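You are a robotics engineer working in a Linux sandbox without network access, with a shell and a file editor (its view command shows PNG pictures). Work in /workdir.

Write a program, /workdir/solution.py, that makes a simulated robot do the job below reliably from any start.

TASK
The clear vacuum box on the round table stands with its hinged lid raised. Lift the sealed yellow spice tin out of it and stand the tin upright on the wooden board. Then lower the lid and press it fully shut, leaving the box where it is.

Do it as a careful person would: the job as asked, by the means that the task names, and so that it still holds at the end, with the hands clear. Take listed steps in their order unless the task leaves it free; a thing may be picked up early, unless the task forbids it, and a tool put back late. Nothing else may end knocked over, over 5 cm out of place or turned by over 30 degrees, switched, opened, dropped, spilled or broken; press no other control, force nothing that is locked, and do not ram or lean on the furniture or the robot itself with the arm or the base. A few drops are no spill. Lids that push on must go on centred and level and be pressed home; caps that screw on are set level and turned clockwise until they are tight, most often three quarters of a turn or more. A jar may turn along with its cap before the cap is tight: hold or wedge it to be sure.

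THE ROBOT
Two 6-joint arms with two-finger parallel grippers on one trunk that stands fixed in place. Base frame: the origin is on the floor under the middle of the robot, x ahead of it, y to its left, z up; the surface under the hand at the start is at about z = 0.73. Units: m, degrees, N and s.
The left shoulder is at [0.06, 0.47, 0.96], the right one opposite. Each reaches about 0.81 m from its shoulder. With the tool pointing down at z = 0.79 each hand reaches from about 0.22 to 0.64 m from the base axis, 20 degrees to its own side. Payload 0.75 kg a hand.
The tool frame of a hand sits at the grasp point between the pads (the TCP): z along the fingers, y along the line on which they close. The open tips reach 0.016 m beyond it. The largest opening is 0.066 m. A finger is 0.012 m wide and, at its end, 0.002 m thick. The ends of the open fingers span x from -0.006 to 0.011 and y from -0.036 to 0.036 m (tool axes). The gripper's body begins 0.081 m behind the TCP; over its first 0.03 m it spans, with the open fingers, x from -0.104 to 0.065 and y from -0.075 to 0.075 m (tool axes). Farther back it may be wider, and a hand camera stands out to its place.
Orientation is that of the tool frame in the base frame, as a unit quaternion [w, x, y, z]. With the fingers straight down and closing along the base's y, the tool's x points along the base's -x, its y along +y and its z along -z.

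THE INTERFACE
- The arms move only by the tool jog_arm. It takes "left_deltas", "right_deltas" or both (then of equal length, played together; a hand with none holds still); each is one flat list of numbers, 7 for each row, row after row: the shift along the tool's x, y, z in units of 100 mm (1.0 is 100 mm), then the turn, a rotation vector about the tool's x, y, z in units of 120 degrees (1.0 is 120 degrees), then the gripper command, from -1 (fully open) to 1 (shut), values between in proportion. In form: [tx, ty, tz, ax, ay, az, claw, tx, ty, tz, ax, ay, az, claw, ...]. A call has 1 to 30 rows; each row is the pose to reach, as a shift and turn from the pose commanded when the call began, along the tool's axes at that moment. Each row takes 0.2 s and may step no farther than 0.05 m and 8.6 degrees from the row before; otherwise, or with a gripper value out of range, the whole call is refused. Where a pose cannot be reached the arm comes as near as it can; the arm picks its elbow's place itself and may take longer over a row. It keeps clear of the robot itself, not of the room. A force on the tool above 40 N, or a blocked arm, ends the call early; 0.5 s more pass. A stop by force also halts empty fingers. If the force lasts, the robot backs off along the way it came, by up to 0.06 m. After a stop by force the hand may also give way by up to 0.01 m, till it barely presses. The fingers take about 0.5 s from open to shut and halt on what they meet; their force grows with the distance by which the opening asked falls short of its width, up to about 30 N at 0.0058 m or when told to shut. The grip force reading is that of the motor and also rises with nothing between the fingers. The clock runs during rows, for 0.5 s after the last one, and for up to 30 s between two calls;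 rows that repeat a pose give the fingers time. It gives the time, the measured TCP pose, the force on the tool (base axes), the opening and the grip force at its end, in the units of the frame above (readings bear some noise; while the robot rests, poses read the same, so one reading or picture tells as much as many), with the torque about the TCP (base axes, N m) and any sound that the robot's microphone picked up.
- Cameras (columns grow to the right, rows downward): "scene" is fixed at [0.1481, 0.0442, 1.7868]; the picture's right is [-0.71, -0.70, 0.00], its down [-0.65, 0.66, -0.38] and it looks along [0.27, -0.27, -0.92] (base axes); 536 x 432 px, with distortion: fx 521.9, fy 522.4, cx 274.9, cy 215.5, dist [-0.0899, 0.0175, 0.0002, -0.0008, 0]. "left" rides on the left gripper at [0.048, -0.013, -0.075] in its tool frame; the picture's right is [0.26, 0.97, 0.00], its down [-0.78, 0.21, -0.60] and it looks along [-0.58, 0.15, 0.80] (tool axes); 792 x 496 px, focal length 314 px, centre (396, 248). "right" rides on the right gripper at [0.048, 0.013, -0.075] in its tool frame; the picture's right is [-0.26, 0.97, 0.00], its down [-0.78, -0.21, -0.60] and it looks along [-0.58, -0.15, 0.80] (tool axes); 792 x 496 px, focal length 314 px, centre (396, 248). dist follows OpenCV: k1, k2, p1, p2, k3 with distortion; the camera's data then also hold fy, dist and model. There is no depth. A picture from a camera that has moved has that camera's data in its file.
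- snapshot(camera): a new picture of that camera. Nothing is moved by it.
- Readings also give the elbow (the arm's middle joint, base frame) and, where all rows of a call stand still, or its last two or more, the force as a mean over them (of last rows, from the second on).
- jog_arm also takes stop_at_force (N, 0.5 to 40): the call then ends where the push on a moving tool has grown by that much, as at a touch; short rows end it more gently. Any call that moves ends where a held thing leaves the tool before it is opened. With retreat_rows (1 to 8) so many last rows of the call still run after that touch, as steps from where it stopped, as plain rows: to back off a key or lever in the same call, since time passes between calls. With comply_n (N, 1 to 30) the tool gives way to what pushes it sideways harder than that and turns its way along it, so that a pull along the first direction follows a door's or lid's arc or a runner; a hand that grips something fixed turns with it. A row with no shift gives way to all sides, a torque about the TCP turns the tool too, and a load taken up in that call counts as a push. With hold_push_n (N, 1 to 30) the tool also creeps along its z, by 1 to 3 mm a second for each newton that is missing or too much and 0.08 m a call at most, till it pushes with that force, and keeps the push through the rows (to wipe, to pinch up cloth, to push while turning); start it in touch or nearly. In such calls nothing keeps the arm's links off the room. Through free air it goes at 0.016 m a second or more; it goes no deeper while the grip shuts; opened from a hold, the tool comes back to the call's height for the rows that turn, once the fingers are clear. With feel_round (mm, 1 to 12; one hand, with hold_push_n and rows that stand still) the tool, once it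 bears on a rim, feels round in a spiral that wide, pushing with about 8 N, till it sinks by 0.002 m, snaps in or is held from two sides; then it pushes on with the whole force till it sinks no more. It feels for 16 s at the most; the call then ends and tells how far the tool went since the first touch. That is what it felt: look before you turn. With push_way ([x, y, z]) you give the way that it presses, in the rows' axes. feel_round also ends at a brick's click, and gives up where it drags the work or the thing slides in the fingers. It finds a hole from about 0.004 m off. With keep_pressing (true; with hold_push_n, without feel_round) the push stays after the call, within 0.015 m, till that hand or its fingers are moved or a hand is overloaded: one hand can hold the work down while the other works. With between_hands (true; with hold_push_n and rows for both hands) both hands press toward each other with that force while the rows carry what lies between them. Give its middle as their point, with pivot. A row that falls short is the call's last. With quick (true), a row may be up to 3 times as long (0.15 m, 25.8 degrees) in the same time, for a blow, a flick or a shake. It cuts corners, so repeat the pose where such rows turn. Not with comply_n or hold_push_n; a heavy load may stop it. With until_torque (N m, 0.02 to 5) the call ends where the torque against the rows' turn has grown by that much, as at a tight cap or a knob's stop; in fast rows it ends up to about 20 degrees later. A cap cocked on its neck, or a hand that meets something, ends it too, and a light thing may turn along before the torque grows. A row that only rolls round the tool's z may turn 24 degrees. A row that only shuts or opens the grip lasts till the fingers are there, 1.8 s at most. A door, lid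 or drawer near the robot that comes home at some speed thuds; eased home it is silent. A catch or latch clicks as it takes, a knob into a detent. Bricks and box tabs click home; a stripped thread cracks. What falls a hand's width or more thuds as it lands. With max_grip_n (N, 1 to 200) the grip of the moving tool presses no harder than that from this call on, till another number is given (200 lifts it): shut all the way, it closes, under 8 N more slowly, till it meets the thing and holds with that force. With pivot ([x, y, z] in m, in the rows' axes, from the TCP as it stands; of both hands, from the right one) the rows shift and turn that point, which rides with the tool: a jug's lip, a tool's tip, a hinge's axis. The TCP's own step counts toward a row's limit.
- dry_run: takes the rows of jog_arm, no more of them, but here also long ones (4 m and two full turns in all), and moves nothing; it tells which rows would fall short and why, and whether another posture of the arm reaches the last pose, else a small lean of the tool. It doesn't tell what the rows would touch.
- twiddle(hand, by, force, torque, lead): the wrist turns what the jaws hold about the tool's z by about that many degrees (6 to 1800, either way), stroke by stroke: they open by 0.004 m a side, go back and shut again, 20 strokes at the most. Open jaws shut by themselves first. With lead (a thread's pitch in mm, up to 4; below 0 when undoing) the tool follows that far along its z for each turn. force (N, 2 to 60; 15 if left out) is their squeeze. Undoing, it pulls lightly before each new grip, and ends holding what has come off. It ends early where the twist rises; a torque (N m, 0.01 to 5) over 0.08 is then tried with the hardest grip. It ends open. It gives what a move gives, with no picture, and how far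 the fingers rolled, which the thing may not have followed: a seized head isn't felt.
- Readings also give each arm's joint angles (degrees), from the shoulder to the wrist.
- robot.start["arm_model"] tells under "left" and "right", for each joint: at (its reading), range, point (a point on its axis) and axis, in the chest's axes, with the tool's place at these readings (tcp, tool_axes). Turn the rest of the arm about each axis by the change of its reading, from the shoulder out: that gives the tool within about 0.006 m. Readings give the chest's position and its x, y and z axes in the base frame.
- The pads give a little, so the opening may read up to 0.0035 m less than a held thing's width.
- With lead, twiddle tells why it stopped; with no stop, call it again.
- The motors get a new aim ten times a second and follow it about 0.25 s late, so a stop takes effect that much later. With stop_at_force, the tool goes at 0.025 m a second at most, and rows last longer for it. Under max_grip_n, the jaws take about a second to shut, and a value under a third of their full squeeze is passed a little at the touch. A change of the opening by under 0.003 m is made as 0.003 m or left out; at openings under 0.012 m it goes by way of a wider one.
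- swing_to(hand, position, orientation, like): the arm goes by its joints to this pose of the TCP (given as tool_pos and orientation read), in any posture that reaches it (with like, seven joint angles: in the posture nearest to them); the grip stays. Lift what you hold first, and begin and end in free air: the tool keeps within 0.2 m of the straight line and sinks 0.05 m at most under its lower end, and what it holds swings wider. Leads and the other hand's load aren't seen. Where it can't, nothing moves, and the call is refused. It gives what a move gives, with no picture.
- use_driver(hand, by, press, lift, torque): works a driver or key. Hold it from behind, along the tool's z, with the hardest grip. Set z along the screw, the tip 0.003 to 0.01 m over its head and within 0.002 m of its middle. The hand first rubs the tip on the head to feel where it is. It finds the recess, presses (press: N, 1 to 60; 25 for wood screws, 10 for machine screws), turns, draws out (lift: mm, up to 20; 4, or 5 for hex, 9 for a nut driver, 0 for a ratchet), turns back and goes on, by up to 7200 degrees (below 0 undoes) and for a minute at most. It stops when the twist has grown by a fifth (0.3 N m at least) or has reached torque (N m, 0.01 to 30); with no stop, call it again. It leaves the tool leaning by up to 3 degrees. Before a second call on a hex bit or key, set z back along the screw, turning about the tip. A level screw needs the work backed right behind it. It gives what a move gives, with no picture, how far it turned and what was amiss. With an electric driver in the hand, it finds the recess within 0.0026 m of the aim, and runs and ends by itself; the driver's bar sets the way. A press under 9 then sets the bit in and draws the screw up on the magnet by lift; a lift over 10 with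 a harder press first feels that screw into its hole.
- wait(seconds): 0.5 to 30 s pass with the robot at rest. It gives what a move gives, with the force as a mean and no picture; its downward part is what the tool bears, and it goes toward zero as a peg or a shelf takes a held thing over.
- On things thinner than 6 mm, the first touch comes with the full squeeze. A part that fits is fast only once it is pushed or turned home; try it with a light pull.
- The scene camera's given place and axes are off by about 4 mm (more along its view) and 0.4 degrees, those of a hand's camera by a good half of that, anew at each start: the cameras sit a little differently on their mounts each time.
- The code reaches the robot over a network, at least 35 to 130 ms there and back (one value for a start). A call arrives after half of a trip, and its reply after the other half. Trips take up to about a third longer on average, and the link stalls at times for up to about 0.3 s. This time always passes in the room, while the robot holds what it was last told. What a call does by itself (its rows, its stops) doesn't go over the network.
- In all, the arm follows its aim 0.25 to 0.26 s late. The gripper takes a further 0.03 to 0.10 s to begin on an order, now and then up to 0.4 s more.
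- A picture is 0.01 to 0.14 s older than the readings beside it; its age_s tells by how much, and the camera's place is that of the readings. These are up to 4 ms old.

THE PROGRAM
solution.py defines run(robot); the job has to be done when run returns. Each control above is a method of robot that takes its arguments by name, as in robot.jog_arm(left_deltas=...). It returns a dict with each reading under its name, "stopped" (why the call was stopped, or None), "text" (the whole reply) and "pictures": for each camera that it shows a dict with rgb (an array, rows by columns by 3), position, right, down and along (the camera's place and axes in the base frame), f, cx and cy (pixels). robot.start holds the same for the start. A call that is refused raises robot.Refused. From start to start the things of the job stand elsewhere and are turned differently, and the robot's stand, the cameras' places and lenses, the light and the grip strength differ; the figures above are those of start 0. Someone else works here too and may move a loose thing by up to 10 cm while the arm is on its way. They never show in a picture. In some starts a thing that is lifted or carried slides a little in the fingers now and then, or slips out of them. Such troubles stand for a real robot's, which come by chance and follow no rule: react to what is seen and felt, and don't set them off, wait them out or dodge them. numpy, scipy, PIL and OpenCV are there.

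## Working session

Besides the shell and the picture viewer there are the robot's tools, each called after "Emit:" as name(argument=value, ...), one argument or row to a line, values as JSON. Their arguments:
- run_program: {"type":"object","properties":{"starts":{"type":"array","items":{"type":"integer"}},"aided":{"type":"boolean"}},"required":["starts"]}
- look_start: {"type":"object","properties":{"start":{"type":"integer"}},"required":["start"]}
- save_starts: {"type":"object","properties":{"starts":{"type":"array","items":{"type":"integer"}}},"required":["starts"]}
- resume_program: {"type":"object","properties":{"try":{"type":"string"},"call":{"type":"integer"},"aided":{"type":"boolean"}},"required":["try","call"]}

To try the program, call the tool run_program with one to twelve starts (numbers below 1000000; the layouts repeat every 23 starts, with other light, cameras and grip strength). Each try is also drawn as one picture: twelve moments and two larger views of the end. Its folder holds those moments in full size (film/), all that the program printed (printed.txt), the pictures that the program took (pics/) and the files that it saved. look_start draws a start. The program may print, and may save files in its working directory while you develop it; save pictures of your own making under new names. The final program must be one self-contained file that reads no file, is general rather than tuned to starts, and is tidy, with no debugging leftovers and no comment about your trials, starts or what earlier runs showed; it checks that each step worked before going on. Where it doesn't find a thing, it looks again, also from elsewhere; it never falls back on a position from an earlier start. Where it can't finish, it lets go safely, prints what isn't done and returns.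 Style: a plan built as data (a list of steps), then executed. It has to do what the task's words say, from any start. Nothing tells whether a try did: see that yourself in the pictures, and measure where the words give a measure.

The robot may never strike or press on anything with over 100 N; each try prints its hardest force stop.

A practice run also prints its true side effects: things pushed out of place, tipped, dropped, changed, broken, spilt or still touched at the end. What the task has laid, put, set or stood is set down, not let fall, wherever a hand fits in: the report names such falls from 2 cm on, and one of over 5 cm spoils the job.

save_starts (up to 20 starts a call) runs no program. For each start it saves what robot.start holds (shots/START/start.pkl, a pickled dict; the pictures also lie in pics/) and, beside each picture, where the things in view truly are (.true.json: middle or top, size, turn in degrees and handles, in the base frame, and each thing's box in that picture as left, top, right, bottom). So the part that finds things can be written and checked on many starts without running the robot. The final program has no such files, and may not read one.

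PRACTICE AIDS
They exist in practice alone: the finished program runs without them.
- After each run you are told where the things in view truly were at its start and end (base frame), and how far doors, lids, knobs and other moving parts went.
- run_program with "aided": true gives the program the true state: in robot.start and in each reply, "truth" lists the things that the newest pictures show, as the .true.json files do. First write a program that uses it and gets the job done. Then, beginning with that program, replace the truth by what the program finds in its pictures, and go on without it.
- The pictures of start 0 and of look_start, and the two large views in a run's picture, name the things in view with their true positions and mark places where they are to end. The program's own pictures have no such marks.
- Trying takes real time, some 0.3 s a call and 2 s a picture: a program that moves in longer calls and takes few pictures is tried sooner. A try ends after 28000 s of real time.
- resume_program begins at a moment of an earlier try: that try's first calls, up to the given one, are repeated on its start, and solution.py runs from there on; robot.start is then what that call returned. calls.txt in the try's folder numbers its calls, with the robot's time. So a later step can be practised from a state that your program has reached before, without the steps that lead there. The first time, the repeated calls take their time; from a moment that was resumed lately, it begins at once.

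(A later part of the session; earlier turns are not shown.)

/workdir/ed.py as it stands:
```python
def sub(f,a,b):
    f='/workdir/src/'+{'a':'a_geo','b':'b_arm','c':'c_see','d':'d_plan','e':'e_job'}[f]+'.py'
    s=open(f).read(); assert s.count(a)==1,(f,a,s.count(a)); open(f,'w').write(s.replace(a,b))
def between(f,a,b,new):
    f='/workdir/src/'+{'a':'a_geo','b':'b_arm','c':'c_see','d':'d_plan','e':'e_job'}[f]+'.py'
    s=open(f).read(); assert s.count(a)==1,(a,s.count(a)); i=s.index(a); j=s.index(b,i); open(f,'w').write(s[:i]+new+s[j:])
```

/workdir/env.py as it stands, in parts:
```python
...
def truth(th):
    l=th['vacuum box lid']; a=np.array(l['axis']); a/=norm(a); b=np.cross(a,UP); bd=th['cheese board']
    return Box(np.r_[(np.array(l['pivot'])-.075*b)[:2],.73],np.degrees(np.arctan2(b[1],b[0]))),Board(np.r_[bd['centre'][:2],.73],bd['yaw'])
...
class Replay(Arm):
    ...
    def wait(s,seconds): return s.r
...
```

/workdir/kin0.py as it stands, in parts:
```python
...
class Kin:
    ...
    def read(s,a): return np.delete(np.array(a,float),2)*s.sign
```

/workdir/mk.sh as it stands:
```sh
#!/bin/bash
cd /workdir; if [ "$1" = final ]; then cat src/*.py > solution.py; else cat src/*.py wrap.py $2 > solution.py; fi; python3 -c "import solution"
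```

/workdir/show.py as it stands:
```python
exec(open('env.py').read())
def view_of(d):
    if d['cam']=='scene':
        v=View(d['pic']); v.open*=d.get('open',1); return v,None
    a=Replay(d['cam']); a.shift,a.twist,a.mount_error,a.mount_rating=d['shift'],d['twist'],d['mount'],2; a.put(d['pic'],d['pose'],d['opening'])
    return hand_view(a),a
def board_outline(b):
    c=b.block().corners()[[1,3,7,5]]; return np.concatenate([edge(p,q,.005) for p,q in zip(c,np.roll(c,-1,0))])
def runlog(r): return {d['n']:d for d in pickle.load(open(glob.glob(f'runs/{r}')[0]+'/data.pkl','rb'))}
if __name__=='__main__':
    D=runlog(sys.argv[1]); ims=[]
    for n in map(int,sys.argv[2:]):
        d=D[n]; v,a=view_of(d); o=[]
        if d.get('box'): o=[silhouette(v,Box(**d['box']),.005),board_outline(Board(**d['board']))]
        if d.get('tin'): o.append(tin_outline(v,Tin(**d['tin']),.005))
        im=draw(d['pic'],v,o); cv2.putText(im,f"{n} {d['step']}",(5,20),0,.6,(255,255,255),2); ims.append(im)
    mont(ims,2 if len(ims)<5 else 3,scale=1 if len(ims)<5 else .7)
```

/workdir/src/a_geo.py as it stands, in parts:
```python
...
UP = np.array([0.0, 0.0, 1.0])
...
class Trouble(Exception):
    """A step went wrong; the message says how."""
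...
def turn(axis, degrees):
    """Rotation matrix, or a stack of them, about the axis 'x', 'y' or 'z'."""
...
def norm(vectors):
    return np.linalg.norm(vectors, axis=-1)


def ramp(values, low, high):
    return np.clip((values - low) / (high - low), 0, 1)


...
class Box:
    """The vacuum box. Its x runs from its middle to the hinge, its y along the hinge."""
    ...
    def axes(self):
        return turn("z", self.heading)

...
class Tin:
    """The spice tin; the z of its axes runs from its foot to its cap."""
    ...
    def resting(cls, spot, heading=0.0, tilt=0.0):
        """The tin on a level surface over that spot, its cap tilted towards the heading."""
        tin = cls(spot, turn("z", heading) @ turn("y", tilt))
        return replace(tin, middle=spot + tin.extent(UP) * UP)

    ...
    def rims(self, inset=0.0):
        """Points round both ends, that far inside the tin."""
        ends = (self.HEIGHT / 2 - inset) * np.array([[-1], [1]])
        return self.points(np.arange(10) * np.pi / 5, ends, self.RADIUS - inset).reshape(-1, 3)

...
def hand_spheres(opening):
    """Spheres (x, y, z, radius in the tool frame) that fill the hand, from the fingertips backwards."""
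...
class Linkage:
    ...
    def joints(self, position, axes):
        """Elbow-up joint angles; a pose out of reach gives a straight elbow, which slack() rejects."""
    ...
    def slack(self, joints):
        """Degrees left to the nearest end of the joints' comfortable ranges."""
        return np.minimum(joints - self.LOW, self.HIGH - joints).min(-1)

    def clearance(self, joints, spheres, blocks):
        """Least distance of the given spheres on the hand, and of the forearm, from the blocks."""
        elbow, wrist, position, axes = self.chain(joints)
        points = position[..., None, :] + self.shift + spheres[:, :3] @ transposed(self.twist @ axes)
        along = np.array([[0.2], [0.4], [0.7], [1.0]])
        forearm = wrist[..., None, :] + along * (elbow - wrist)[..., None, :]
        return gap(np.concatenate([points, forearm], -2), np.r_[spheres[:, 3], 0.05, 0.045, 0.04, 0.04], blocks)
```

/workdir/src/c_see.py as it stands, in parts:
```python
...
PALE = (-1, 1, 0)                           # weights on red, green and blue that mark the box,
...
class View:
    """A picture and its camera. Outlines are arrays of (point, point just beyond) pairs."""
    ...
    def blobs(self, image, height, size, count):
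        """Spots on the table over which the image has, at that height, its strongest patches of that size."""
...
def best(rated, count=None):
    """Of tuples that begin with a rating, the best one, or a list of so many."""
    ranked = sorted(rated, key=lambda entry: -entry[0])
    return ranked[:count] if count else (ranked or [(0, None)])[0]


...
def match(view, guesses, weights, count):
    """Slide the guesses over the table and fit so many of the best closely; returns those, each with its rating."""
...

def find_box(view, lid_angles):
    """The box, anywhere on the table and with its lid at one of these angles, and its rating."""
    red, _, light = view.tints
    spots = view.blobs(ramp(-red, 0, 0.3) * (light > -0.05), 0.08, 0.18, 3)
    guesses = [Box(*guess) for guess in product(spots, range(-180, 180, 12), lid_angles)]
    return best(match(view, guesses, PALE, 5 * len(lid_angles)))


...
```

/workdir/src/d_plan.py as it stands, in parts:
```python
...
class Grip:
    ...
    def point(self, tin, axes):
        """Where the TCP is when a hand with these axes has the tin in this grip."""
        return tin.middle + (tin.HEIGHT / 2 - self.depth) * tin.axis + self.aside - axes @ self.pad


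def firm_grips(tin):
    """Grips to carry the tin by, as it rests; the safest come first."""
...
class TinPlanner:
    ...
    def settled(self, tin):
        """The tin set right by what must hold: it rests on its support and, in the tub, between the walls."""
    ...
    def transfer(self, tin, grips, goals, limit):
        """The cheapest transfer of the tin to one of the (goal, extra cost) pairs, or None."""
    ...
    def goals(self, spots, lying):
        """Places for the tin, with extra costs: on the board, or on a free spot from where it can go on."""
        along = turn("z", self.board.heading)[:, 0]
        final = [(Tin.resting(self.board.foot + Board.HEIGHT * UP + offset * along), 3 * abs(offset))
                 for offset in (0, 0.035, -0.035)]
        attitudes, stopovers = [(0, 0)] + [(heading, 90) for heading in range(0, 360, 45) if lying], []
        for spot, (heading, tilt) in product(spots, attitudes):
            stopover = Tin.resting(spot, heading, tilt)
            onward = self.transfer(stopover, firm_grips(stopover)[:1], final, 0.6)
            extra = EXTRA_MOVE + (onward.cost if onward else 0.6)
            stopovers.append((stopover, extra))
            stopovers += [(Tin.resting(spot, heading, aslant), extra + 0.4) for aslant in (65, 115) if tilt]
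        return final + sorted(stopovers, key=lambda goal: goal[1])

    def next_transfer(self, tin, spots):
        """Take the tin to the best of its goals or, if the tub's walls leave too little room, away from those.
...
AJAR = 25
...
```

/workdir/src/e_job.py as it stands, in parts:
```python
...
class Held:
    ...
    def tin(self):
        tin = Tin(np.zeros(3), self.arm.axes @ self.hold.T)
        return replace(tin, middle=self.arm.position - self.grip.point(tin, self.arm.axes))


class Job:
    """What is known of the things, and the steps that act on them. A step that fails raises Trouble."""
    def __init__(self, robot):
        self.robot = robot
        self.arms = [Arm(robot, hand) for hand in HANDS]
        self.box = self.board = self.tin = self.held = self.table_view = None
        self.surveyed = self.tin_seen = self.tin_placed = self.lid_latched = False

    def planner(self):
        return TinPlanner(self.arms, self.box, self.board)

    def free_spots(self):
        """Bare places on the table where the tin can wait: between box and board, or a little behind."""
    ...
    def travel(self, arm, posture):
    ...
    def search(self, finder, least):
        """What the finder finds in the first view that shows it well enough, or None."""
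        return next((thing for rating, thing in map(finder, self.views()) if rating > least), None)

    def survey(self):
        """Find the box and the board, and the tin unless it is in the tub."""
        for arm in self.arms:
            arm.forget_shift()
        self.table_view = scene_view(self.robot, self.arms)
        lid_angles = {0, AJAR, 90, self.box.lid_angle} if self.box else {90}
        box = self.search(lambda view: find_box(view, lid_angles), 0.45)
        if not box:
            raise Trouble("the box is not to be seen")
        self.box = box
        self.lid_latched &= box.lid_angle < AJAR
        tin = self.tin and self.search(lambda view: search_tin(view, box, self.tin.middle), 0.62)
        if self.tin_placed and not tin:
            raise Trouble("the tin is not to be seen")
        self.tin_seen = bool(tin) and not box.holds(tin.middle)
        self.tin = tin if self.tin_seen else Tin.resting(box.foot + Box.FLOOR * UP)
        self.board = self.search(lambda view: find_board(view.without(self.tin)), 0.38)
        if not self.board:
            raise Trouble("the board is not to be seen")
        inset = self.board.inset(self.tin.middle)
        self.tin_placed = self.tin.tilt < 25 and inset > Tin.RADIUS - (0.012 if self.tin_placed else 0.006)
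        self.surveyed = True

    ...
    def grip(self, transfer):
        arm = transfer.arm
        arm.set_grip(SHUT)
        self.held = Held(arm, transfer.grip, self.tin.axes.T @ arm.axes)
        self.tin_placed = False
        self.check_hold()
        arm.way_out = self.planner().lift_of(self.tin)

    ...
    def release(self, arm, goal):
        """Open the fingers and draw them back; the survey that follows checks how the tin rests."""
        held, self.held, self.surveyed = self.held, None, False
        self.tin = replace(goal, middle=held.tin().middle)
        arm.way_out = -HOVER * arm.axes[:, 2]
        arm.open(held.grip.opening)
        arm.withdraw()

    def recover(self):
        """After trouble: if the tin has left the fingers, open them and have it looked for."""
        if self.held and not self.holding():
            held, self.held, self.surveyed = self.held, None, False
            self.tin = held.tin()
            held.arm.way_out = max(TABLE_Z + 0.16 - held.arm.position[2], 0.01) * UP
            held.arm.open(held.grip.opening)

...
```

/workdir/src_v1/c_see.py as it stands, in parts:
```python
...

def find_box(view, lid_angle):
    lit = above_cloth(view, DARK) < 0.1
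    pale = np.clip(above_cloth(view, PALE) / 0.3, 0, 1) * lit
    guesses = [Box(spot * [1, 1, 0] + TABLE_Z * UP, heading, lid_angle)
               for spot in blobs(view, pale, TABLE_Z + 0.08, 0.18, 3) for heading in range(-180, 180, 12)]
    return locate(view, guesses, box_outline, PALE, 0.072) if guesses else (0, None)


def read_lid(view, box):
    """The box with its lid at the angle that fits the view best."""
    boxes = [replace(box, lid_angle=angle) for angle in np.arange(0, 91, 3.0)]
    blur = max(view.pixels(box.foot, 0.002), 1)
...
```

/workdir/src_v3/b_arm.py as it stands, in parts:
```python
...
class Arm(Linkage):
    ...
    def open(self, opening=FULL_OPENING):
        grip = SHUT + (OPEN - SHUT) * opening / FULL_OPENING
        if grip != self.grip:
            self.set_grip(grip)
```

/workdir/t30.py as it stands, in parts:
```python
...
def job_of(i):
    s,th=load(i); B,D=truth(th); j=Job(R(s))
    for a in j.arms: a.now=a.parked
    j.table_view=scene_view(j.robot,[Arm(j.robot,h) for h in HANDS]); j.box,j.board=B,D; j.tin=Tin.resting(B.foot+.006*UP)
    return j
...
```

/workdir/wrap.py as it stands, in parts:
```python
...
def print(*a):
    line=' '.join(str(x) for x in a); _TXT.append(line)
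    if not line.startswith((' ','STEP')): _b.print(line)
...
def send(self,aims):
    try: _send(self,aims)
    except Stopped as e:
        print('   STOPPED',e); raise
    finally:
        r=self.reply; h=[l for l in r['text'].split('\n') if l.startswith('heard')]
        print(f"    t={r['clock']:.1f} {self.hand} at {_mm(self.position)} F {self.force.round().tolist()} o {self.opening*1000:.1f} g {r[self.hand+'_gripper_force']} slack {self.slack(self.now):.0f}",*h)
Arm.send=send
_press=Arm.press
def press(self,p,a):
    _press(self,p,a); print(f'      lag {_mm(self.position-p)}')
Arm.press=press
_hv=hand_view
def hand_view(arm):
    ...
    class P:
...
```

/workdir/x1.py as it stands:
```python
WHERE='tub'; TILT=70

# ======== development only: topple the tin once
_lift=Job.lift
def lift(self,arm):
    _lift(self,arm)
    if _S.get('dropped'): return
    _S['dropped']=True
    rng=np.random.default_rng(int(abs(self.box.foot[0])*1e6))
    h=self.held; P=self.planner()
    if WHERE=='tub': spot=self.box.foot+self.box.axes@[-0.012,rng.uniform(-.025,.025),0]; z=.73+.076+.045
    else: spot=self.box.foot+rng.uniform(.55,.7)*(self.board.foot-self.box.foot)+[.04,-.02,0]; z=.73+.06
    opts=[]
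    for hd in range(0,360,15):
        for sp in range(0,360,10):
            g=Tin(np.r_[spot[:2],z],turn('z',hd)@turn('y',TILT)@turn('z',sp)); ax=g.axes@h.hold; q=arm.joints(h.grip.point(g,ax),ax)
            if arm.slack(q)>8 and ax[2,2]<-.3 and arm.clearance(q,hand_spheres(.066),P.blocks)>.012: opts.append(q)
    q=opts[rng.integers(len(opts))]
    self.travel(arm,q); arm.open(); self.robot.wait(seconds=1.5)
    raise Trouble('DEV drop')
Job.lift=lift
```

```bash
cd /workdir && cat > p9.py <<'E'
from ed import *
sub('c','''def find_box(view, lid_angles):
    """The box, anywhere on the table and with its lid at one of these angles, and its rating."""
    red, _, light = view.tints
    spots = view.blobs(ramp(-red, 0, 0.3) * (light > -0.05), 0.08, 0.18, 3)
    guesses = [Box(*guess) for guess in product(spots, range(-180, 180, 12), lid_angles)]
    return best(match(view, guesses, PALE, 5 * len(lid_angles)))
''','''def find_box(view, lid_angle):
    """The box, anywhere on the table, and its rating; other lid angles are tried only if this one fits poorly."""
    red, _, light = view.tints
    spots = view.blobs(ramp(-red, 0, 0.3) * (light > -0.05), 0.08, 0.18, 3)

    def with_lid_at(angle):
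        return best(match(view, [Box(*guess, angle) for guess in product(spots, range(-180, 180, 12))], PALE, 5))

    rating, box = with_lid_at(lid_angle)
    return best([(rating + 0.05, box), *map(with_lid_at, range(0, 91, 15) if rating < 0.66 else ())])
''')
sub('e','''        lid_angles = {0, AJAR, 90, self.box.lid_angle} if self.box else {90}
        box = self.search(lambda view: find_box(view, lid_angles), 0.45)
''','''        box = self.search(lambda view: find_box(view, self.box.lid_angle if self.box else 90), 0.5)
''')
sub('e','''        self.tin_placed = self.tin.tilt < 25 and inset > Tin.RADIUS - (0.012 if self.tin_placed else 0.006)
''','''        standing = self.tin.tilt < 25 and inset > Tin.RADIUS - (0.012 if self.tin_placed else 0.006)
        self.tin_placed = standing and not self.tin_fell
''')
sub('e','self.surveyed = self.tin_seen = self.tin_placed = self.lid_latched = False','self.surveyed = self.tin_seen = self.tin_fell = self.tin_placed = self.lid_latched = False')
sub('e','''        self.tin = replace(goal, middle=held.tin().middle)
''','''        self.tin, self.tin_fell = replace(goal, middle=held.tin().middle), False
''')
sub('e','''            self.tin = held.tin()
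''','''            self.tin, self.tin_fell = held.tin(), True
''')
E
python3 p9.py
cat > x_drop.py <<'E'

# ======== development only: topple the tin once
_lift=Job.lift
def lift(self,arm):
    _lift(self,arm)
    if _S.get('dropped'): return
    _S['dropped']=True
    rng=np.random.default_rng(int(abs(self.box.foot[0])*1e6))
    h=self.held; P=self.planner()
    if WHERE=='tub': spot=self.box.foot+self.box.axes@[-0.012,rng.uniform(-.03,.03),0]; z=.73+.076+.055
    else: spot=self.box.foot+rng.uniform(.55,.9)*(self.board.foot-self.box.foot)+[.02,-.01,0]; z=.73+.09
    load=(h.tin().rims(0.008)-arm.position)@arm.axes; sph=np.r_[hand_spheres(.066),np.c_[load,np.full(len(load),.01)]]
    opts=[]
    for hd in range(0,360,15):
        for sp in range(0,360,10):
            g=Tin(np.r_[spot[:2],z],turn('z',hd)@turn('y',TILT)@turn('z',sp)); ax=g.axes@h.hold; q=arm.joints(h.grip.point(g,ax),ax)
            if arm.slack(q)>8 and ax[2,2]<-.3 and np.abs(q-arm.now).max()<90 and arm.clearance(np.linspace(arm.now,q,8)[3:],sph,P.blocks).min()>.012: opts.append(q)
    if not opts: _b.print('no DEV drop'); return
    q=opts[rng.integers(len(opts))]
    _S['step']='dev drop'; print('STEP dev drop')
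    self.travel(arm,q); arm.open(); self.robot.wait(seconds=1.5)
    raise Trouble('DEV drop')
Job.lift=lift
E
python3 - <<'E'
s=open('/workdir/wrap.py').read()
s=s.replace('''slack {self.slack(self.now):.0f}",*h)
''','''slack {self.slack(self.now):.0f}",*h)
        for t in r.get('truth') or []:
            if t['name']=='vacuum box lid':
                now=np.r_[t['pivot'][:2],t['now']/3000,np.array(t['axis'][:2])/20]
                if 'lid' in _S and np.abs(now-_S['lid']).max()>0.0019: print('   BOX',t['pivot'],t['now'],t['axis'])
                if 'lid' not in _S or np.abs(now-_S['lid']).max()>0.0019: _S['lid']=now
''')
open('/workdir/wrap.py','w').write(s)
E
cat t44.py | head -30; cat t30.py; cat env.py | head -60
```

```text
exec(open('show.py').read().split("if __name__")[0])
class R(FakeRobot):
    def snapshot(s,camera): return s.start
if not os.path.exists('boards.pkl'):
  C=[]
  for i in list(range(40))+list(range(100,160)):
    s,th=load(i); r=R(s); v=scene_view(r,[Arm(r,h) for h in HANDS]); C.append((str(i),s['pictures']['scene'],v.open>.5,truth(th)[1].__dict__,None))
  for r in sorted(glob.glob('runs/01[1-9]*/data.pkl')):
    r=r.split('/')[1]; D=runlog(r); th={}; k=0
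    for n,d in D.items():
        for t in d['truth'] or []: th[t['name']]=t
        if d['cam']!='scene' or 'cheese board' not in th: continue
        k+=1
        if k>3 and n!=max(D): continue
        b=th['cheese board']; C.append((f'{r}:{n}',d['pic'],d.get('open',True),dict(foot=np.r_[b['centre'][:2],.73],heading=b['yaw']),np.array(th['spice tin']['centre'])))
  pickle.dump(C,open('boards.pkl','wb'))
C=pickle.load(open('boards.pkl','rb'))
for WARM in eval(sys.argv[1]):
  rows=[]
  for name,pic,op,b,tin in C:
    v=View(pic); v.open*=op; T=Board(**b)
    if tin is not None: v.cover(Tin(tin,np.eye(3)).rims(),3)
    seen=v.sample(v.open,v.project(silhouette(v,T,.005)[:,0])).mean()
    ra,f=find_board(v); e=norm(f.foot-T.foot)*1000
    v.open=v.open.copy(); v.cover(T.block().corners(),4); rows.append((ra,seen,e,find_board(v)[0]))
  a=np.array(rows); g=a[:,1]>.7; w=a[:,2]>25
  print(WARM,len(a),'well seen: lowest',np.sort(a[g,0])[:6].round(2),'wrong',(w&g).sum(),'err',a[g&~w,2].mean().round(2),'| wrong top',np.sort(a[w,0])[-5:].round(2),'| other top',np.sort(a[:,3])[-5:].round(2),flush=True)
exec(open('env.py').read())
def desc(A,B): 
    z=A[:,2]; return f'hd {(np.degrees(np.arctan2(z[1],z[0]))-B.heading+180)%360-180:.0f} tilt {np.degrees(np.arccos(-z[2])):.0f} lean {np.degrees(np.arcsin(A[2,1])):.0f} xz {A[2,0]:.2f}'
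class R(FakeRobot):
    def snapshot(s,camera): return s.start
def job_of(i):
    s,th=load(i); B,D=truth(th); j=Job(R(s))
    for a in j.arms: a.now=a.parked
    j.table_view=scene_view(j.robot,[Arm(j.robot,h) for h in HANDS]); j.box,j.board=B,D; j.tin=Tin.resting(B.foot+.006*UP)
    return j
if __name__=='__main__':
  for i in range(23):
    j=job_of(i); B,D,arms=j.box,j.board,j.arms; t=time.time()
    sp=j.free_spots()
    T=j.planner().transfers(j.tin,sp); t1=time.time()
    print(i,B.foot[:2],len(sp),[(x.arm.hand,x.grip.depth,round(float(x.cost),2),desc(x.axes,B)) for x in T],f'{t1-t:.1f}s')
    o=[Tin.resting(D.foot+.012*UP).block()]; print('    ',end=' ')
    for b,sp,an in ((B,LID_SPOTS,AJAR),(replace(B,lid_angle=AJAR),[TAB],0)):
        L=plan_lid_push(arms,b,sp,an,o)
        print('|',L.arm.hand,L.spot,f'{replace(L,axes=L.axes[None]).costs(b,o)[0]:.2f}',desc(L.axes,B),end=' ')
    print(f'{time.time()-t1:.1f}s')
import os
for f in ('a_geo','b_arm','c_see','d_plan','e_job'): exec(open(f'/workdir/src/{f}.py').read())
import pickle,json,time,glob,sys
from mont import mont
from dev import load
np.set_printoptions(precision=4,suppress=True,linewidth=170)
class FakeRobot:
    def __init__(s,start): s.start=start
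def truth(th):
    l=th['vacuum box lid']; a=np.array(l['axis']); a/=norm(a); b=np.cross(a,UP); bd=th['cheese board']
    return Box(np.r_[(np.array(l['pivot'])-.075*b)[:2],.73],np.degrees(np.arctan2(b[1],b[0]))),Board(np.r_[bd['centre'][:2],.73],bd['yaw'])
def draw(pic,view,outs,sc=1,crop=None):
    im=(255*(pic['rgb'][...,::-1]/255.)**.7).astype('uint8'); im=cv2.resize(im,None,fx=sc,fy=sc,interpolation=cv2.INTER_CUBIC)
    m=cv2.resize(view.open,None,fx=sc,fy=sc)<.5; im[m]=im[m]*[1,.8,.8]+[30*0,0,0]
    for o,col in zip(outs,[(0,255,0),(0,0,255),(255,255,0),(255,0,255)]):
        px,n=view.trace(o)
        for p,d in zip(px,n):
            if np.abs(p).max()<3000:
                q=((p+.5)*sc-.5); cv2.line(im,tuple((q*16).astype(int)),tuple(((q-d*3)*16).astype(int)),col,1,cv2.LINE_AA,4)
    if crop is not None:
        c=view.project(crop[0])*sc; im=cv2.getRectSubPix(im,(crop[1],crop[1]),(float(c[0]),float(c[1])))
    return im
class FakeArm:
    def __init__(s,hand,pose,opening=.066): s.hand=hand; s.side=-1 if hand=='left' else 1; s.position,s.axes=pose; s.opening=opening
def pic_of(path):
    p=json.load(open(path+'.json')); p['rgb']=cv2.imread(path+'.png')[...,::-1].copy(); return p
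def arm_of(p,hand):
    sd=1 if hand=='right' else -1
    C=np.array([[-.26*sd,.97,0],[-.78,-.21*sd,-.6],[-.58,-.15*sd,.8]]).T
    u,_,vt=np.linalg.svd(np.array([p['right'],p['down'],p['along']]).T@C.T); R=u@vt
    return FakeArm(hand,(np.array(p['position'])-R@[.048,.013*sd,-.075],R))

class Replay(Arm):
    def __init__(s,hand):
        s.hand=hand; s.side=-1 if hand=='left' else 1; s.robot=s; s.shift=np.zeros(3); s.twist=np.eye(3); s.mount_error=np.zeros(3); s.mount_rating=.8
    def put(s,pic,pose,opening=.066):
        h=s.hand; s.heard_click=False; s.r={'text':'','pictures':{h:pic},h+'_joint angles':np.zeros(7),h+'_tool_pos':pose[0],h+'_orientation':np.roll(Rotation.from_matrix(pose[1]).as_quat(),1),h+'_ft_force':np.zeros(3),h+'_opening':opening}
    def snapshot(s,camera): return s.r
    def wait(s,seconds): return s.r
def board_outline(b):
    c=b.block().corners()[[1,3,7,5]]; return np.concatenate([edge(p,q,.005) for p,q in zip(c,np.roll(c,-1,0))])
```

```bash
cd /workdir && cat > t51.py <<'E'
exec(open('show.py').read().split("if __name__")[0])
rows=[]
for r in sorted(glob.glob('runs/01[2-5]*/data.pkl')+glob.glob('runs/02*/data.pkl')):
    r=r.split('/')[1]; D=runlog(r); k=0
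    for n,d in D.items():
        th={t['name']:t for t in d['truth'] or []}
        if d['cam']!='scene' or 'survey' not in d['step'] or 'vacuum box lid' not in th: continue
        k+=1
        if k>2 and n!=max(D): continue
        th.setdefault('cheese board',dict(centre=[0,0,0],yaw=0)); B=truth(th)[0]; ang=th['vacuum box lid']['now']
        v=View(d['pic']); v.open*=d['open']; ra,b=find_box(v,90 if ang>45 else 0)
        e=norm(b.foot-B.foot)*1000; rows.append(ra)
        if e>15 or abs(b.lid_angle-ang)>8 or ra<.7: print(r,n,f'{ra:.2f} err {e:.0f} hd {(b.heading-B.heading+180)%360-180:.1f} lid {b.lid_angle} true {ang}',flush=True)
print(len(rows),np.percentile(rows,[0,5,25,50,75]))
E
time python3 t51.py
```

```text
Traceback (most recent call last):
  File "/workdir/t51.py", line 11, in <module>
    v=View(d['pic']); v.open*=d['open']; ra,b=find_box(v,90 if ang>45 else 0)
                              ~^^^^^^^^
KeyError: 'open'

real	0m0.692s
user	0m0.675s
sys	0m0.149s
```

```bash
cd /workdir && sed -i "s/d\['open'\]/d.get('open',1)/" t51.py; time python3 t51.py
```

```text
015_start0 6 0.64 err 2 hd -0.7 lid 75 true 83.0
022_start0 10 0.68 err 2 hd 0.1 lid 90 true 89.9
022_start15 7 0.63 err 9 hd 1.5 lid 75 true 71.4
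022_start15 51 0.62 err 9 hd 1.6 lid 75 true 71.4
85 [0.6232 0.7184 0.7786 0.8167 0.8395]
real	1m38.078s
user	1m35.476s
sys	0m1.194s
```

```bash
cd /workdir && cat > t52.py <<'E'
exec(open('t30.py').read().split("if __name__")[0])
for i in range(23):
    j=job_of(i); P=j.planner(); tin=P.settled(j.tin); along=turn('z',j.board.heading)[:,0]; o=[]
    for off in (0,.02,-.02,.035,-.035):
        t=P.transfer(tin,firm_grips(tin),[(Tin.resting(j.board.foot+.012*UP+off*along),0)],6)
        o.append(f'{t.arm.hand[0]}{t.grip.depth} {t.cost:.2f}' if t else '   -   ')
    t=P.next_transfer(tin,j.free_spots())
    print(i,o,'|',t.arm.hand,f'{t.cost:.2f} {norm((t.goal.middle-j.board.foot)[:2]):.3f}',flush=True)
E
python3 t52.py
```

```text
0 ['r0.012 0.43', 'r0.012 0.43', 'r0.012 0.43', 'r0.012 0.43', 'r0.012 0.43'] | right 0.43 0.000
1 ['r0.012 0.50', 'r0.012 0.50', 'r0.012 0.50', 'r0.012 0.50', 'r0.012 0.50'] | right 0.50 0.000
2 ['r0.012 0.50', 'r0.012 0.50', 'r0.012 0.50', 'r0.012 0.50', 'r0.012 0.50'] | right 0.50 0.000
3 ['l0.022 0.18', 'l0.022 0.22', 'l0.022 0.18', 'l0.022 0.26', 'l0.022 0.18'] | left 0.18 0.000
4 ['r0.012 0.43', 'r0.012 0.43', 'r0.012 0.43', 'r0.012 0.43', 'r0.012 0.43'] | right 0.43 0.000
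5 ['l0.012 0.57', 'l0.012 0.60', 'l0.012 0.56', 'l0.012 0.67', 'l0.012 0.55'] | left 0.57 0.000
6 ['r0.012 0.49', 'r0.012 0.49', 'r0.012 0.49', 'r0.012 0.49', 'r0.012 0.49'] | right 0.49 0.000
7 ['r0.022 0.30', 'r0.022 0.30', 'r0.022 0.30', 'r0.022 0.30', 'r0.022 0.30'] | right 0.30 0.000
8 ['l0.03 0.10', 'l0.03 0.10', 'l0.03 0.11', 'l0.03 0.09', 'l0.03 0.12'] | left 0.10 0.000
9 ['l0.022 0.37', 'l0.022 0.43', 'l0.022 0.33', 'l0.012 0.49', 'l0.022 0.32'] | left 0.37 0.000
10 ['l0.022 0.31', 'l0.022 0.40', 'l0.022 0.30', 'l0.012 0.53', 'l0.022 0.30'] | left 0.31 0.000
11 ['l0.022 0.26', 'l0.022 0.22', 'l0.012 0.45', 'l0.022 0.20', 'l0.012 0.54'] | left 0.26 0.000
12 ['r0.012 0.43', 'r0.012 0.43', 'r0.012 0.43', 'r0.012 0.43', 'r0.012 0.43'] | right 0.43 0.000
13 ['l0.03 0.13', 'l0.03 0.12', 'l0.022 0.14', 'l0.03 0.12', 'l0.022 0.15'] | left 0.13 0.000
14 ['r0.012 0.43', 'r0.012 0.43', 'r0.012 0.43', 'r0.012 0.43', 'r0.012 0.43'] | right 0.43 0.000
15 ['r0.012 0.69', 'r0.012 0.69', 'r0.012 0.69', 'r0.012 0.69', 'r0.012 0.69'] | right 0.69 0.000
16 ['l0.022 0.18', 'l0.022 0.15', 'l0.022 0.23', 'l0.03 0.14', 'l0.022 0.29'] | left 0.18 0.000
17 ['r0.012 0.68', 'r0.012 0.68', 'r0.012 0.68', 'r0.012 0.68', 'r0.012 0.68'] | right 0.68 0.000
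18 ['r0.012 0.52', 'r0.012 0.52', 'r0.012 0.52', 'r0.012 0.52', 'r0.012 0.52'] | right 0.52 0.000
19 ['r0.003 0.76', 'l0.012 0.55', 'r0.003 0.76', 'l0.022 0.36', 'r0.003 0.76'] | left 0.47 0.035
20 ['l0.03 0.15', 'l0.03 0.12', 'l0.03 0.18', 'l0.03 0.10', 'l0.022 0.19'] | left 0.15 0.000
21 ['r0.022 0.22', 'r0.022 0.21', 'r0.022 0.22', 'r0.022 0.21', 'r0.022 0.22'] | right 0.22 0.000
22 ['r0.012 0.42', 'r0.012 0.43', 'r0.012 0.42', 'r0.012 0.43', 'r0.012 0.42'] | right 0.42 0.000
```

```bash
cd /workdir && python3 - <<'E'
from ed import *
sub('d','''offset * along), 3 * abs(offset))
                 for offset in (0, 0.035, -0.035)]''','''offset * along), 6 * abs(offset))
                 for offset in (0, 0.03, -0.03)]''')
E
(echo "WHERE='tub'; TILT=75"; cat x_drop.py) > x1.py; ./mk.sh dev x1.py
```

```text
(no output)
```

Emit:
run_program(
  starts=[207,210,217,219,222,224,229,209],
  aided=true,
)

```text
start 207: the program ran to its end; ended at 259 s after 117 calls; force stops 0; side effects: none; picture: runs/023_start207/film.png
truly, at the start (base frame, m): spice tin middle [0.573, -0.078, 0.771], turned -135.0 degrees; cheese board middle [0.366, -0.378, 0.736], turned -172.0 degrees; vacuum box lid middle [0.621, -0.125, 0.899], turned to 90.0 degrees (shut 0.0, open 90.0); vacuum box pump middle [0.682, -0.131, 0.887], slid to -0.0 (shut 0.0, open 0.028); vacuum box middle [0.555, -0.095, 0.767], turned -135.0 degrees
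truly, at the end (base frame, m): spice tin middle [0.358, -0.375, 0.777], turned -24.0 degrees; cheese board middle [0.366, -0.378, 0.736], turned -172.0 degrees; vacuum box lid middle [0.572, -0.076, 0.814], turned to -0.0 degrees (shut 0.0, open 90.0)
truly, parts that move: vacuum box lid turns from 0 (shut) to 90 (open) degrees: 90 at the start, -0 to 90 on the way, -0 at the end; vacuum box pump slides from 0 (shut) to 28 (open) mm: -0 at the start, -0 to -0 on the way, -0 at the end; vacuum box air key slides from 0 (shut) to 3 (open) mm: -0 at the start, -0 to -0 on the way, -0 at the end
Planning anew after: hover over the tin: the tin is not as it was planned for
Planning anew after: lift the tin: DEV drop
The tin stands on the board and the lid is shut.

start 210: the program ran to its end; ended at 1667 s after 348 calls; force stops 0; side effects: tin tipped; canister was pushed out of place; tin was dropped, not set down; spice tin was let fall 10 cm into its place; picture: runs/023_start210/film.png
truly, at the start (base frame, m): spice tin middle [0.544, 0.021, 0.771], turned -135.0 degrees; cheese board middle [0.262, -0.121, 0.736], turned 145.0 degrees; vacuum box lid middle [0.593, -0.026, 0.899], turned to 90.0 degrees (shut 0.0, open 90.0); vacuum box middle [0.527, 0.004, 0.767], turned -135.0 degrees
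truly, at the end (base frame, m): spice tin middle [0.627, -0.018, 0.761], turned 128.0 degrees; cheese board middle [0.262, -0.121, 0.736], turned 145.0 degrees; vacuum box lid middle [0.621, -0.088, 0.898], turned to 89.8 degrees (shut 0.0, open 90.0)
truly, parts that move: vacuum box lid turns from 0 (shut) to 90 (open) degrees: 90 at the start, 85.6 to 90 on the way, 89.8 at the end; vacuum box pump slides from 0 (shut) to 28 (open) mm: -0 at the start, -0 to -0 on the way, -0 at the end
Planning anew after: lift the tin: DEV drop
Planning anew after: draw the tin away from the tub's walls: stopped in row 2 (left hand): the held thing left the tool; the commanded pose is now the measured one
Planning anew after: grip the tin: the tin is not in the fingers
Planning anew after: line up with the tin: the tin is not as it was planned for
Planning anew after: line up with the tin: the tin is not as it was planned for
Planning anew after: hover over the tin: the tin is not as it was planned for
Planning anew after: look at the tin: the tin is not as it was planned for
Planning anew after: look at the tin: the tin is not as it was planned for
Planning anew after: no arm can get a safe grip on the tin
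Planning anew after: no arm can get a safe grip on the tin
Planning anew after: no arm can get a safe grip on the tin
Planning anew after: no arm can get a safe grip on the tin
Planning anew after: no arm can get a safe grip on the tin
Planning anew after: no arm can get a safe grip on the tin
Planning anew after: no arm can get a safe grip on the tin
Planning anew after: no arm can get a safe grip on the tin
Planning anew after: no arm can get a safe grip on the tin
Planning anew after: no arm can get a safe grip on the tin
Planning anew after: no arm can get a safe grip on the tin
Planning anew after: no arm can get a safe grip on the tin
Planning anew after: no arm can get a safe grip on the tin
Planning anew after: no arm can get a safe grip on the tin
Not done: the tin does not stand on the board.
Not done: the lid is not shut.

start 217: the program ran to its end; ended at 2202 s after 727 calls; force stops 0; side effects: tin tipped; picture: runs/023_start217/film.png
truly, at the start (base frame, m): spice tin middle [0.569, -0.003, 0.771], turned -135.0 degrees; cheese board middle [0.312, -0.165, 0.736], turned -56.0 degrees; vacuum box lid middle [0.617, -0.05, 0.899], turned to 90.0 degrees (shut 0.0, open 90.0); vacuum box pump middle [0.678, -0.056, 0.887], slid to -0.0 (shut 0.0, open 0.028); vacuum box middle [0.551, -0.021, 0.767], turned -135.0 degrees
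truly, at the end (base frame, m): spice tin middle [0.429, -0.255, 0.755], turned 47.0 degrees; cheese board middle [0.312, -0.165, 0.736], turned -56.0 degrees; vacuum box lid middle [0.624, -0.059, 0.898], turned to 89.8 degrees (shut 0.0, open 90.0)
truly, parts that move: vacuum box lid turns from 0 (shut) to 90 (open) degrees: 90 at the start, 89 to 90 on the way, 89.8 at the end; vacuum box pump slides from 0 (shut) to 28 (open) mm: -0 at the start, -0 to -0 on the way, -0 at the end
Planning anew after: lift the tin: DEV drop
Planning anew after: close in on the tin: the fingers do not get round the tin
Planning anew after: hover over the tin: the right arm cannot reach [ 0.555 -0.023  0.826]
Planning anew after: close in on the tin: the fingers do not get round the tin
Planning anew after: hover over the tin: the fingers do not line up with the tin
Planning anew after: close in on the tin: the fingers do not get round the tin
Planning anew after: close in on the tin: the fingers do not get round the tin
Planning anew after: close in on the tin: the fingers do not get round the tin
Planning anew after: close in on the tin: the fingers do not get round the tin
Planning anew after: close in on the tin: the fingers do not get round the tin
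Not done: the tin does not stand on the board.
Not done: the lid is not shut.

start 219: the program ran to its end; ended at 241 s after 113 calls; force stops 0; side effects: none; picture: runs/023_start219/film.png
truly, at the start (base frame, m): spice tin middle [0.559, -0.064, 0.771], turned -135.0 degrees; cheese board middle [0.264, -0.209, 0.736], turned 119.0 degrees; vacuum box lid middle [0.607, -0.112, 0.899], turned to 90.0 degrees (shut 0.0, open 90.0); vacuum box pump middle [0.669, -0.117, 0.887], slid to -0.0 (shut 0.0, open 0.028); vacuum box middle [0.542, -0.082, 0.767], turned -135.0 degrees
truly, at the end (base frame, m): spice tin middle [0.272, -0.202, 0.777], turned 104.0 degrees; cheese board middle [0.264, -0.209, 0.736], turned 119.0 degrees; vacuum box lid middle [0.57, -0.099, 0.814], turned to -0.0 degrees (shut 0.0, open 90.0)
truly, parts that move: vacuum box lid turns from 0 (shut) to 90 (open) degrees: 90 at the start, -0 to 90 on the way, -0 at the end; vacuum box pump slides from 0 (shut) to 28 (open) mm: -0 at the start, -0 to -0 on the way, -0 at the end; vacuum box air key slides from 0 (shut) to 3 (open) mm: -0 at the start, -0 to -0 on the way, -0 at the end
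Planning anew after: lift the tin: DEV drop
Planning anew after: look at the tin: the tin is not as it was planned for
The tin stands on the board and the lid is shut.

start 222: the program ran to its end; ended at 281 s after 119 calls; force stops 0; side effects: none; picture: runs/023_start222/film.png
truly, at the start (base frame, m): spice tin middle [0.554, 0.012, 0.771], turned -135.0 degrees; cheese board middle [0.369, -0.238, 0.736], turned -80.0 degrees; vacuum box lid middle [0.602, -0.035, 0.899], turned to 90.0 degrees (shut 0.0, open 90.0); vacuum box middle [0.536, -0.006, 0.767], turned -135.0 degrees
truly, at the end (base frame, m): spice tin middle [0.36, -0.213, 0.777], turned -95.0 degrees; cheese board middle [0.369, -0.238, 0.736], turned -80.0 degrees; vacuum box lid middle [0.555, 0.01, 0.814], turned to -0.0 degrees (shut 0.0, open 90.0)
truly, parts that move: vacuum box lid turns from 0 (shut) to 90 (open) degrees: 90 at the start, -0 to 90 on the way, -0 at the end; vacuum box pump slides from 0 (shut) to 28 (open) mm: -0 at the start, -0 to -0 on the way, -0 at the end; vacuum box air key slides from 0 (shut) to 3 (open) mm: -0 at the start, -0 to -0 on the way, -0 at the end
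Planning anew after: lift the tin: DEV drop
The tin stands on the board and the lid is shut.

start 224: the program ran to its end; ended at 238 s after 105 calls; force stops 0; side effects: canister was pushed out of place; picture: runs/023_start224/film.png
truly, at the start (base frame, m): spice tin middle [0.556, 0.01, 0.771], turned -135.0 degrees; cheese board middle [0.398, -0.24, 0.736], turned 126.0 degrees; vacuum box lid middle [0.604, -0.037, 0.899], turned to 90.0 degrees (shut 0.0, open 90.0); vacuum box pump middle [0.665, -0.043, 0.887], slid to -0.0 (shut 0.0, open 0.028); vacuum box middle [0.538, -0.008, 0.767], turned -135.0 degrees
truly, at the end (base frame, m): spice tin middle [0.394, -0.239, 0.777], turned 8.0 degrees; cheese board middle [0.398, -0.24, 0.736], turned 126.0 degrees; vacuum box lid middle [0.57, -0.034, 0.814], turned to -0.0 degrees (shut 0.0, open 90.0)
truly, parts that move: vacuum box lid turns from 0 (shut) to 90 (open) degrees: 90 at the start, -0 to 90 on the way, -0 at the end; vacuum box pump slides from 0 (shut) to 28 (open) mm: -0 at the start, -0 to -0 on the way, -0 at the end; vacuum box air key slides from 0 (shut) to 3 (open) mm: -0 at the start, -0 to -0 on the way, -0 at the end
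Planning anew after: lift the tin: DEV drop
The tin stands on the board and the lid is shut.

start 229: the program ran to its end; ended at 1680 s after 582 calls; force stops 0; side effects: none; picture: runs/023_start229/film.png
truly, at the start (base frame, m): spice tin middle [0.574, -0.079, 0.771], turned -135.0 degrees; cheese board middle [0.419, -0.344, 0.736], turned -169.0 degrees; vacuum box lid middle [0.622, -0.126, 0.899], turned to 90.0 degrees (shut 0.0, open 90.0); vacuum box pump middle [0.684, -0.132, 0.887], slid to -0.0 (shut 0.0, open 0.028); vacuum box middle [0.556, -0.097, 0.767], turned -135.0 degrees
truly, at the end (base frame, m): spice tin middle [0.408, -0.359, 0.777], turned 149.0 degrees; cheese board middle [0.419, -0.344, 0.736], turned -169.0 degrees; vacuum box lid middle [0.553, -0.097, 0.814], turned to -0.0 degrees (shut 0.0, open 90.0)
truly, parts that move: vacuum box lid turns from 0 (shut) to 90 (open) degrees: 90 at the start, -0 to 90 on the way, -0 at the end; vacuum box pump slides from 0 (shut) to 28 (open) mm: -0 at the start, -0 to -0 on the way, -0 at the end; vacuum box air key slides from 0 (shut) to 3 (open) mm: -0 at the start, -0 to -0 on the way, -0 at the end
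Planning anew after: hover over the tin: the tin is not as it was planned for
Planning anew after: lift the tin: DEV drop
Planning anew after: look at the tin: the tin is not as it was planned for
Planning anew after: look at the tin: the tin is not as it was planned for
Planning anew after: close in on the tin: the fingers do not get round the tin
Planning anew after: close in on the tin: the fingers do not get round the tin
Planning anew after: close in on the tin: the fingers do not get round the tin
The tin stands on the board and the lid is shut.

start 209: the program ran to its end; ended at 414 s after 174 calls; force stops 0; side effects: none; picture: runs/023_start209/film.png
truly, at the start (base frame, m): spice tin middle [0.439, 0.056, 0.771], turned -135.0 degrees; cheese board middle [0.284, -0.224, 0.736], turned 19.0 degrees; vacuum box lid middle [0.487, 0.009, 0.899], turned to 90.0 degrees (shut 0.0, open 90.0); vacuum box pump middle [0.548, 0.003, 0.887], slid to -0.0 (shut 0.0, open 0.028); vacuum box middle [0.421, 0.038, 0.767], turned -135.0 degrees
truly, at the end (base frame, m): spice tin middle [0.283, -0.211, 0.777], turned -95.0 degrees; cheese board middle [0.284, -0.224, 0.736], turned 19.0 degrees; vacuum box lid middle [0.44, 0.052, 0.814], turned to -0.0 degrees (shut 0.0, open 90.0)
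truly, parts that move: vacuum box lid turns from 0 (shut) to 90 (open) degrees: 90 at the start, -0 to 90 on the way, -0 at the end; vacuum box pump slides from 0 (shut) to 28 (open) mm: -0 at the start, -0 to -0 on the way, -0 at the end; vacuum box air key slides from 0 (shut) to 3 (open) mm: -0 at the start, -0 to -0 on the way, -0 at the end
Planning anew after: hover over the tin: the tin is not as it was planned for
Planning anew after: lift the tin: DEV drop
The tin stands on the board and the lid is shut.
```

```bash
cd /workdir; for s in 224 219 210; do echo "== $s"; grep -B6 -A1 'BOX' runs/023_start$s/log.txt | grep -v 'lag\|plan_route' | cut -c1-150 | head -50; done
```

```text
== 224
Planning anew after: lift the tin: DEV drop
STEP park the left arm
STEP park the right arm
    t=82.2 right at [513.1, 29.1, 893.7] F [1.0, 1.0, -8.0] o 65.9 g 0.1 slack 12
    t=92.8 right at [221.3, -587.1, 1148.5] F [10.0, -4.0, 8.0] o 65.9 g 0.1 slack 16
   BOX [0.641, -0.063, 0.822] 88.0 [0.37, 0.93, 0.0]
STEP survey the table
--
STEP swing the lid down
    t=187.1 right at [494.6, -111.8, 1009.8] F [-7.0, -5.0, 1.0] o 0.0 g 26.1 slack 29
    t=189.7 right at [637.4, -146.2, 1022.8] F [-25.0, -11.0, -8.0] o 0.0 g 25.9 slack 12
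    t=191.6 right at [638.0, -146.2, 968.2] F [3.0, 1.0, 5.0] o 0.0 g 25.5 slack 22
    t=197.4 right at [490.9, -88.8, 890.1] F [2.0, 1.0, 5.0] o 0.0 g 25.6 slack 10
   BOX [0.641, -0.063, 0.822] 21.9 [0.37, 0.93, 0.0]
STEP park the left arm
--
STEP lower the lid
    t=213.4 right at [480.1, -145.8, 976.0] F [2.0, -0.0, 0.0] o 0.0 g 26.3 slack 37
    t=215.8 right at [514.8, -19.2, 958.3] F [-19.0, -20.0, -5.0] o 0.0 g 25.9 slack 15
    t=217.2 right at [512.0, -17.5, 933.5] F [3.0, 3.0, 6.0] o 0.0 g 25.5 slack 19
    t=220.0 right at [487.2, -7.1, 852.3] F [4.0, 3.0, 5.0] o 0.0 g 26.0 slack 21
   BOX [0.641, -0.063, 0.822] 6.8 [0.37, 0.93, 0.0]
STEP press the lid home
--
    t=223.9 right at [487.8, -6.2, 838.5] F [2.0, 1.0, 9.0] o 0.0 g 25.6 slack 20
    t=224.9 right at [488.3, -5.9, 837.4] F [-2.0, -4.0, 11.0] o 0.0 g 25.1 slack 20
    t=225.9 right at [488.3, -5.9, 832.6] F [-1.0, 0.0, 12.0] o 0.0 g 25.8 slack 19 heard: click
   BOX [0.641, -0.063, 0.822] -0.0 [0.37, 0.93, 0.0]
== 219
Planning anew after: lift the tin: DEV drop
STEP park the left arm
STEP park the right arm
    t=64.7 right at [548.9, -25.8, 891.7] F [-0.0, -2.0, -8.0] o 65.8 g 0.0 slack 15
    t=74.7 right at [238.9, -590.4, 1147.3] F [9.0, -4.0, 8.0] o 65.8 g 0.1 slack 16
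   BOX [0.638, -0.134, 0.822] 83.2 [0.46, 0.89, 0.0]
STEP survey the table
--
STEP swing the lid down
    t=196.3 right at [513.2, -168.3, 1004.1] F [-8.0, -3.0, -1.0] o 0.0 g 22.2 slack 32
    t=198.5 right at [639.3, -213.7, 1021.6] F [-24.0, -7.0, -6.0] o 0.0 g 22.4 slack 27
    t=200.2 right at [640.9, -213.1, 967.0] F [4.0, 1.0, 6.0] o 0.0 g 22.5 slack 32
    t=205.8 right at [499.9, -143.8, 890.3] F [4.0, 0.0, 6.0] o 0.0 g 22.4 slack 10
   BOX [0.638, -0.134, 0.822] 24.1 [0.46, 0.89, 0.0]
STEP park the left arm
--
STEP lower the lid
    t=220.6 right at [493.3, -177.4, 997.9] F [6.0, 4.0, -3.0] o 0.0 g 22.0 slack 44
    t=222.4 right at [526.8, -75.1, 957.5] F [-16.0, -14.0, -4.0] o 0.0 g 21.2 slack 33
    t=223.6 right at [528.3, -73.7, 935.9] F [0.0, 0.0, 4.0] o 0.0 g 22.2 slack 32
    t=226.5 right at [502.3, -61.5, 853.8] F [4.0, 2.0, 6.0] o 0.0 g 21.7 slack 28
   BOX [0.638, -0.134, 0.822] 5.6 [0.46, 0.89, 0.0]
STEP press the lid home
== 210
      miss at 0: [0.3, -0.1, 0.4]
STEP grip the tin
    t=146.8 left at [597.0, 43.3, 786.7] F [-8.0, 6.0, 6.0] o 46.6 g 32.5 slack 1
STEP draw the tin away from the tub's walls
   STOPPED stopped in row 2 (left hand): the held thing left the tool; the commanded pose is now the measured one
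    t=149.2 left at [590.4, 40.5, 800.4] F [-4.0, 3.0, -2.0] o 0.0 g 26.1 slack 4
   BOX [0.6, -0.035, 0.822] 89.4 [0.71, 0.7, 0.0]
Planning anew after: draw the tin away from the tub's walls: stopped in row 2 (left hand): the held thing left the tool; the commanded pose is now the
--
   view 20 mount 0.95 [-0.2, 0.2, 3.4] ([0.596, 0.016, 0.761], 90)
   follow 1.36 [594.8, 19.8, 758.9] [0.7, 0.71, -0.01]
      miss at 0: [0.3, 0.1, 1.4]
      miss at 0: [0.3, 0.1, 1.4]
STEP grip the tin
    t=229.1 left at [587.3, 27.5, 789.1] F [-2.0, 0.0, 8.0] o 0.0 g 24.3 slack 2
   BOX [0.606, -0.046, 0.822] 89.8 [0.75, 0.66, 0.0]
Planning anew after: grip the tin: the tin is not in the fingers
    t=231.0 left at [588.8, 23.9, 794.2] F [11.0, -11.0, 7.0] o 58.3 g 0.0 slack 2
   BOX [0.605, -0.051, 0.822] 90.0 [0.79, 0.62, 0.0]
STEP park the left arm
--
   view 28 mount 0.96 [-0.7, -0.2, 4.0] ([0.584, 0.032, 0.762], 90)
   tin 1.42 [582.2, 35.0, 761.5] [0.79, 0.62, 0.01]
      miss at 0.065: [1.9, -1.1, 2.2]
STEP line up with the tin
    t=377.7 left at [536.8, 70.9, 816.8] F [-9.0, 7.0, 5.0] o 60.3 g 1.3 slack 2
    t=379.2 left at [552.1, 57.5, 791.5] F [-18.0, 15.0, 8.0] o 60.5 g 1.3 slack 2
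   BOX [0.614, -0.068, 0.822] 89.7 [0.81, 0.58, 0.0]
    t=380.1 left at [551.0, 54.5, 793.1] F [-7.0, 8.0, -5.0] o 60.5 g 1.6 slack 2
   BOX [0.615, -0.07, 0.822] 89.5 [0.81, 0.58, 0.0]
    t=380.9 left at [550.4, 53.8, 793.3] F [1.0, 1.0, -7.0] o 60.5 g 2.1 slack 3
    t=381.7 left at [550.3, 51.4, 794.9] F [0.0, 3.0, -6.0] o 60.7 g 1.9 slack 2
   BOX [0.615, -0.072, 0.822] 88.9 [0.82, 0.58, 0.0]
   view 29 mount 0.96 [-0.7, -0.2, 4.0] ([0.592, 0.022, 0.762], 90)
--
Planning anew after: line up with the tin: the tin is not as it was planned for
   planning for tin in box frame [11.0, 34.3, 32.1] axis [0.   1.   0.01], 3 spots
   transfer ('left', 0.035, (np.float64(0.004), np.float64(0.016)), 0, 0.36, 'hd 10 tilt 38 lean -37 xz -0.09', [576.0, 43.1, 762.3], [0.0, 1.0, 0.0])
STEP park the right arm
STEP look at the tin
    t=412.0 left at [530.2, 71.1, 831.1] F [13.0, -10.0, -9.0] o 59.9 g 0.0 slack 1
   BOX [0.617, -0.075, 0.822] 87.3 [0.82, 0.57, 0.0]
--
   view 35 mount 0.96 [-0.7, -0.2, 4.0] ([0.601, 0.012, 0.762], 90)
   tin 1.08 [598.8, 18.1, 761.8] [0.73, 0.68, 0.04]
      miss at 0.065: [2.1, 0.0, -2.9]
STEP line up with the tin
    t=502.5 left at [562.1, 66.0, 803.0] F [-13.0, 9.0, 8.0] o 59.9 g 0.0 slack 7
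    t=503.8 left at [576.3, 51.8, 785.4] F [-14.0, 15.0, 10.0] o 60.3 g 1.3 slack 5
   BOX [0.623, -0.092, 0.822] 86.1 [0.85, 0.52, 0.0]
```

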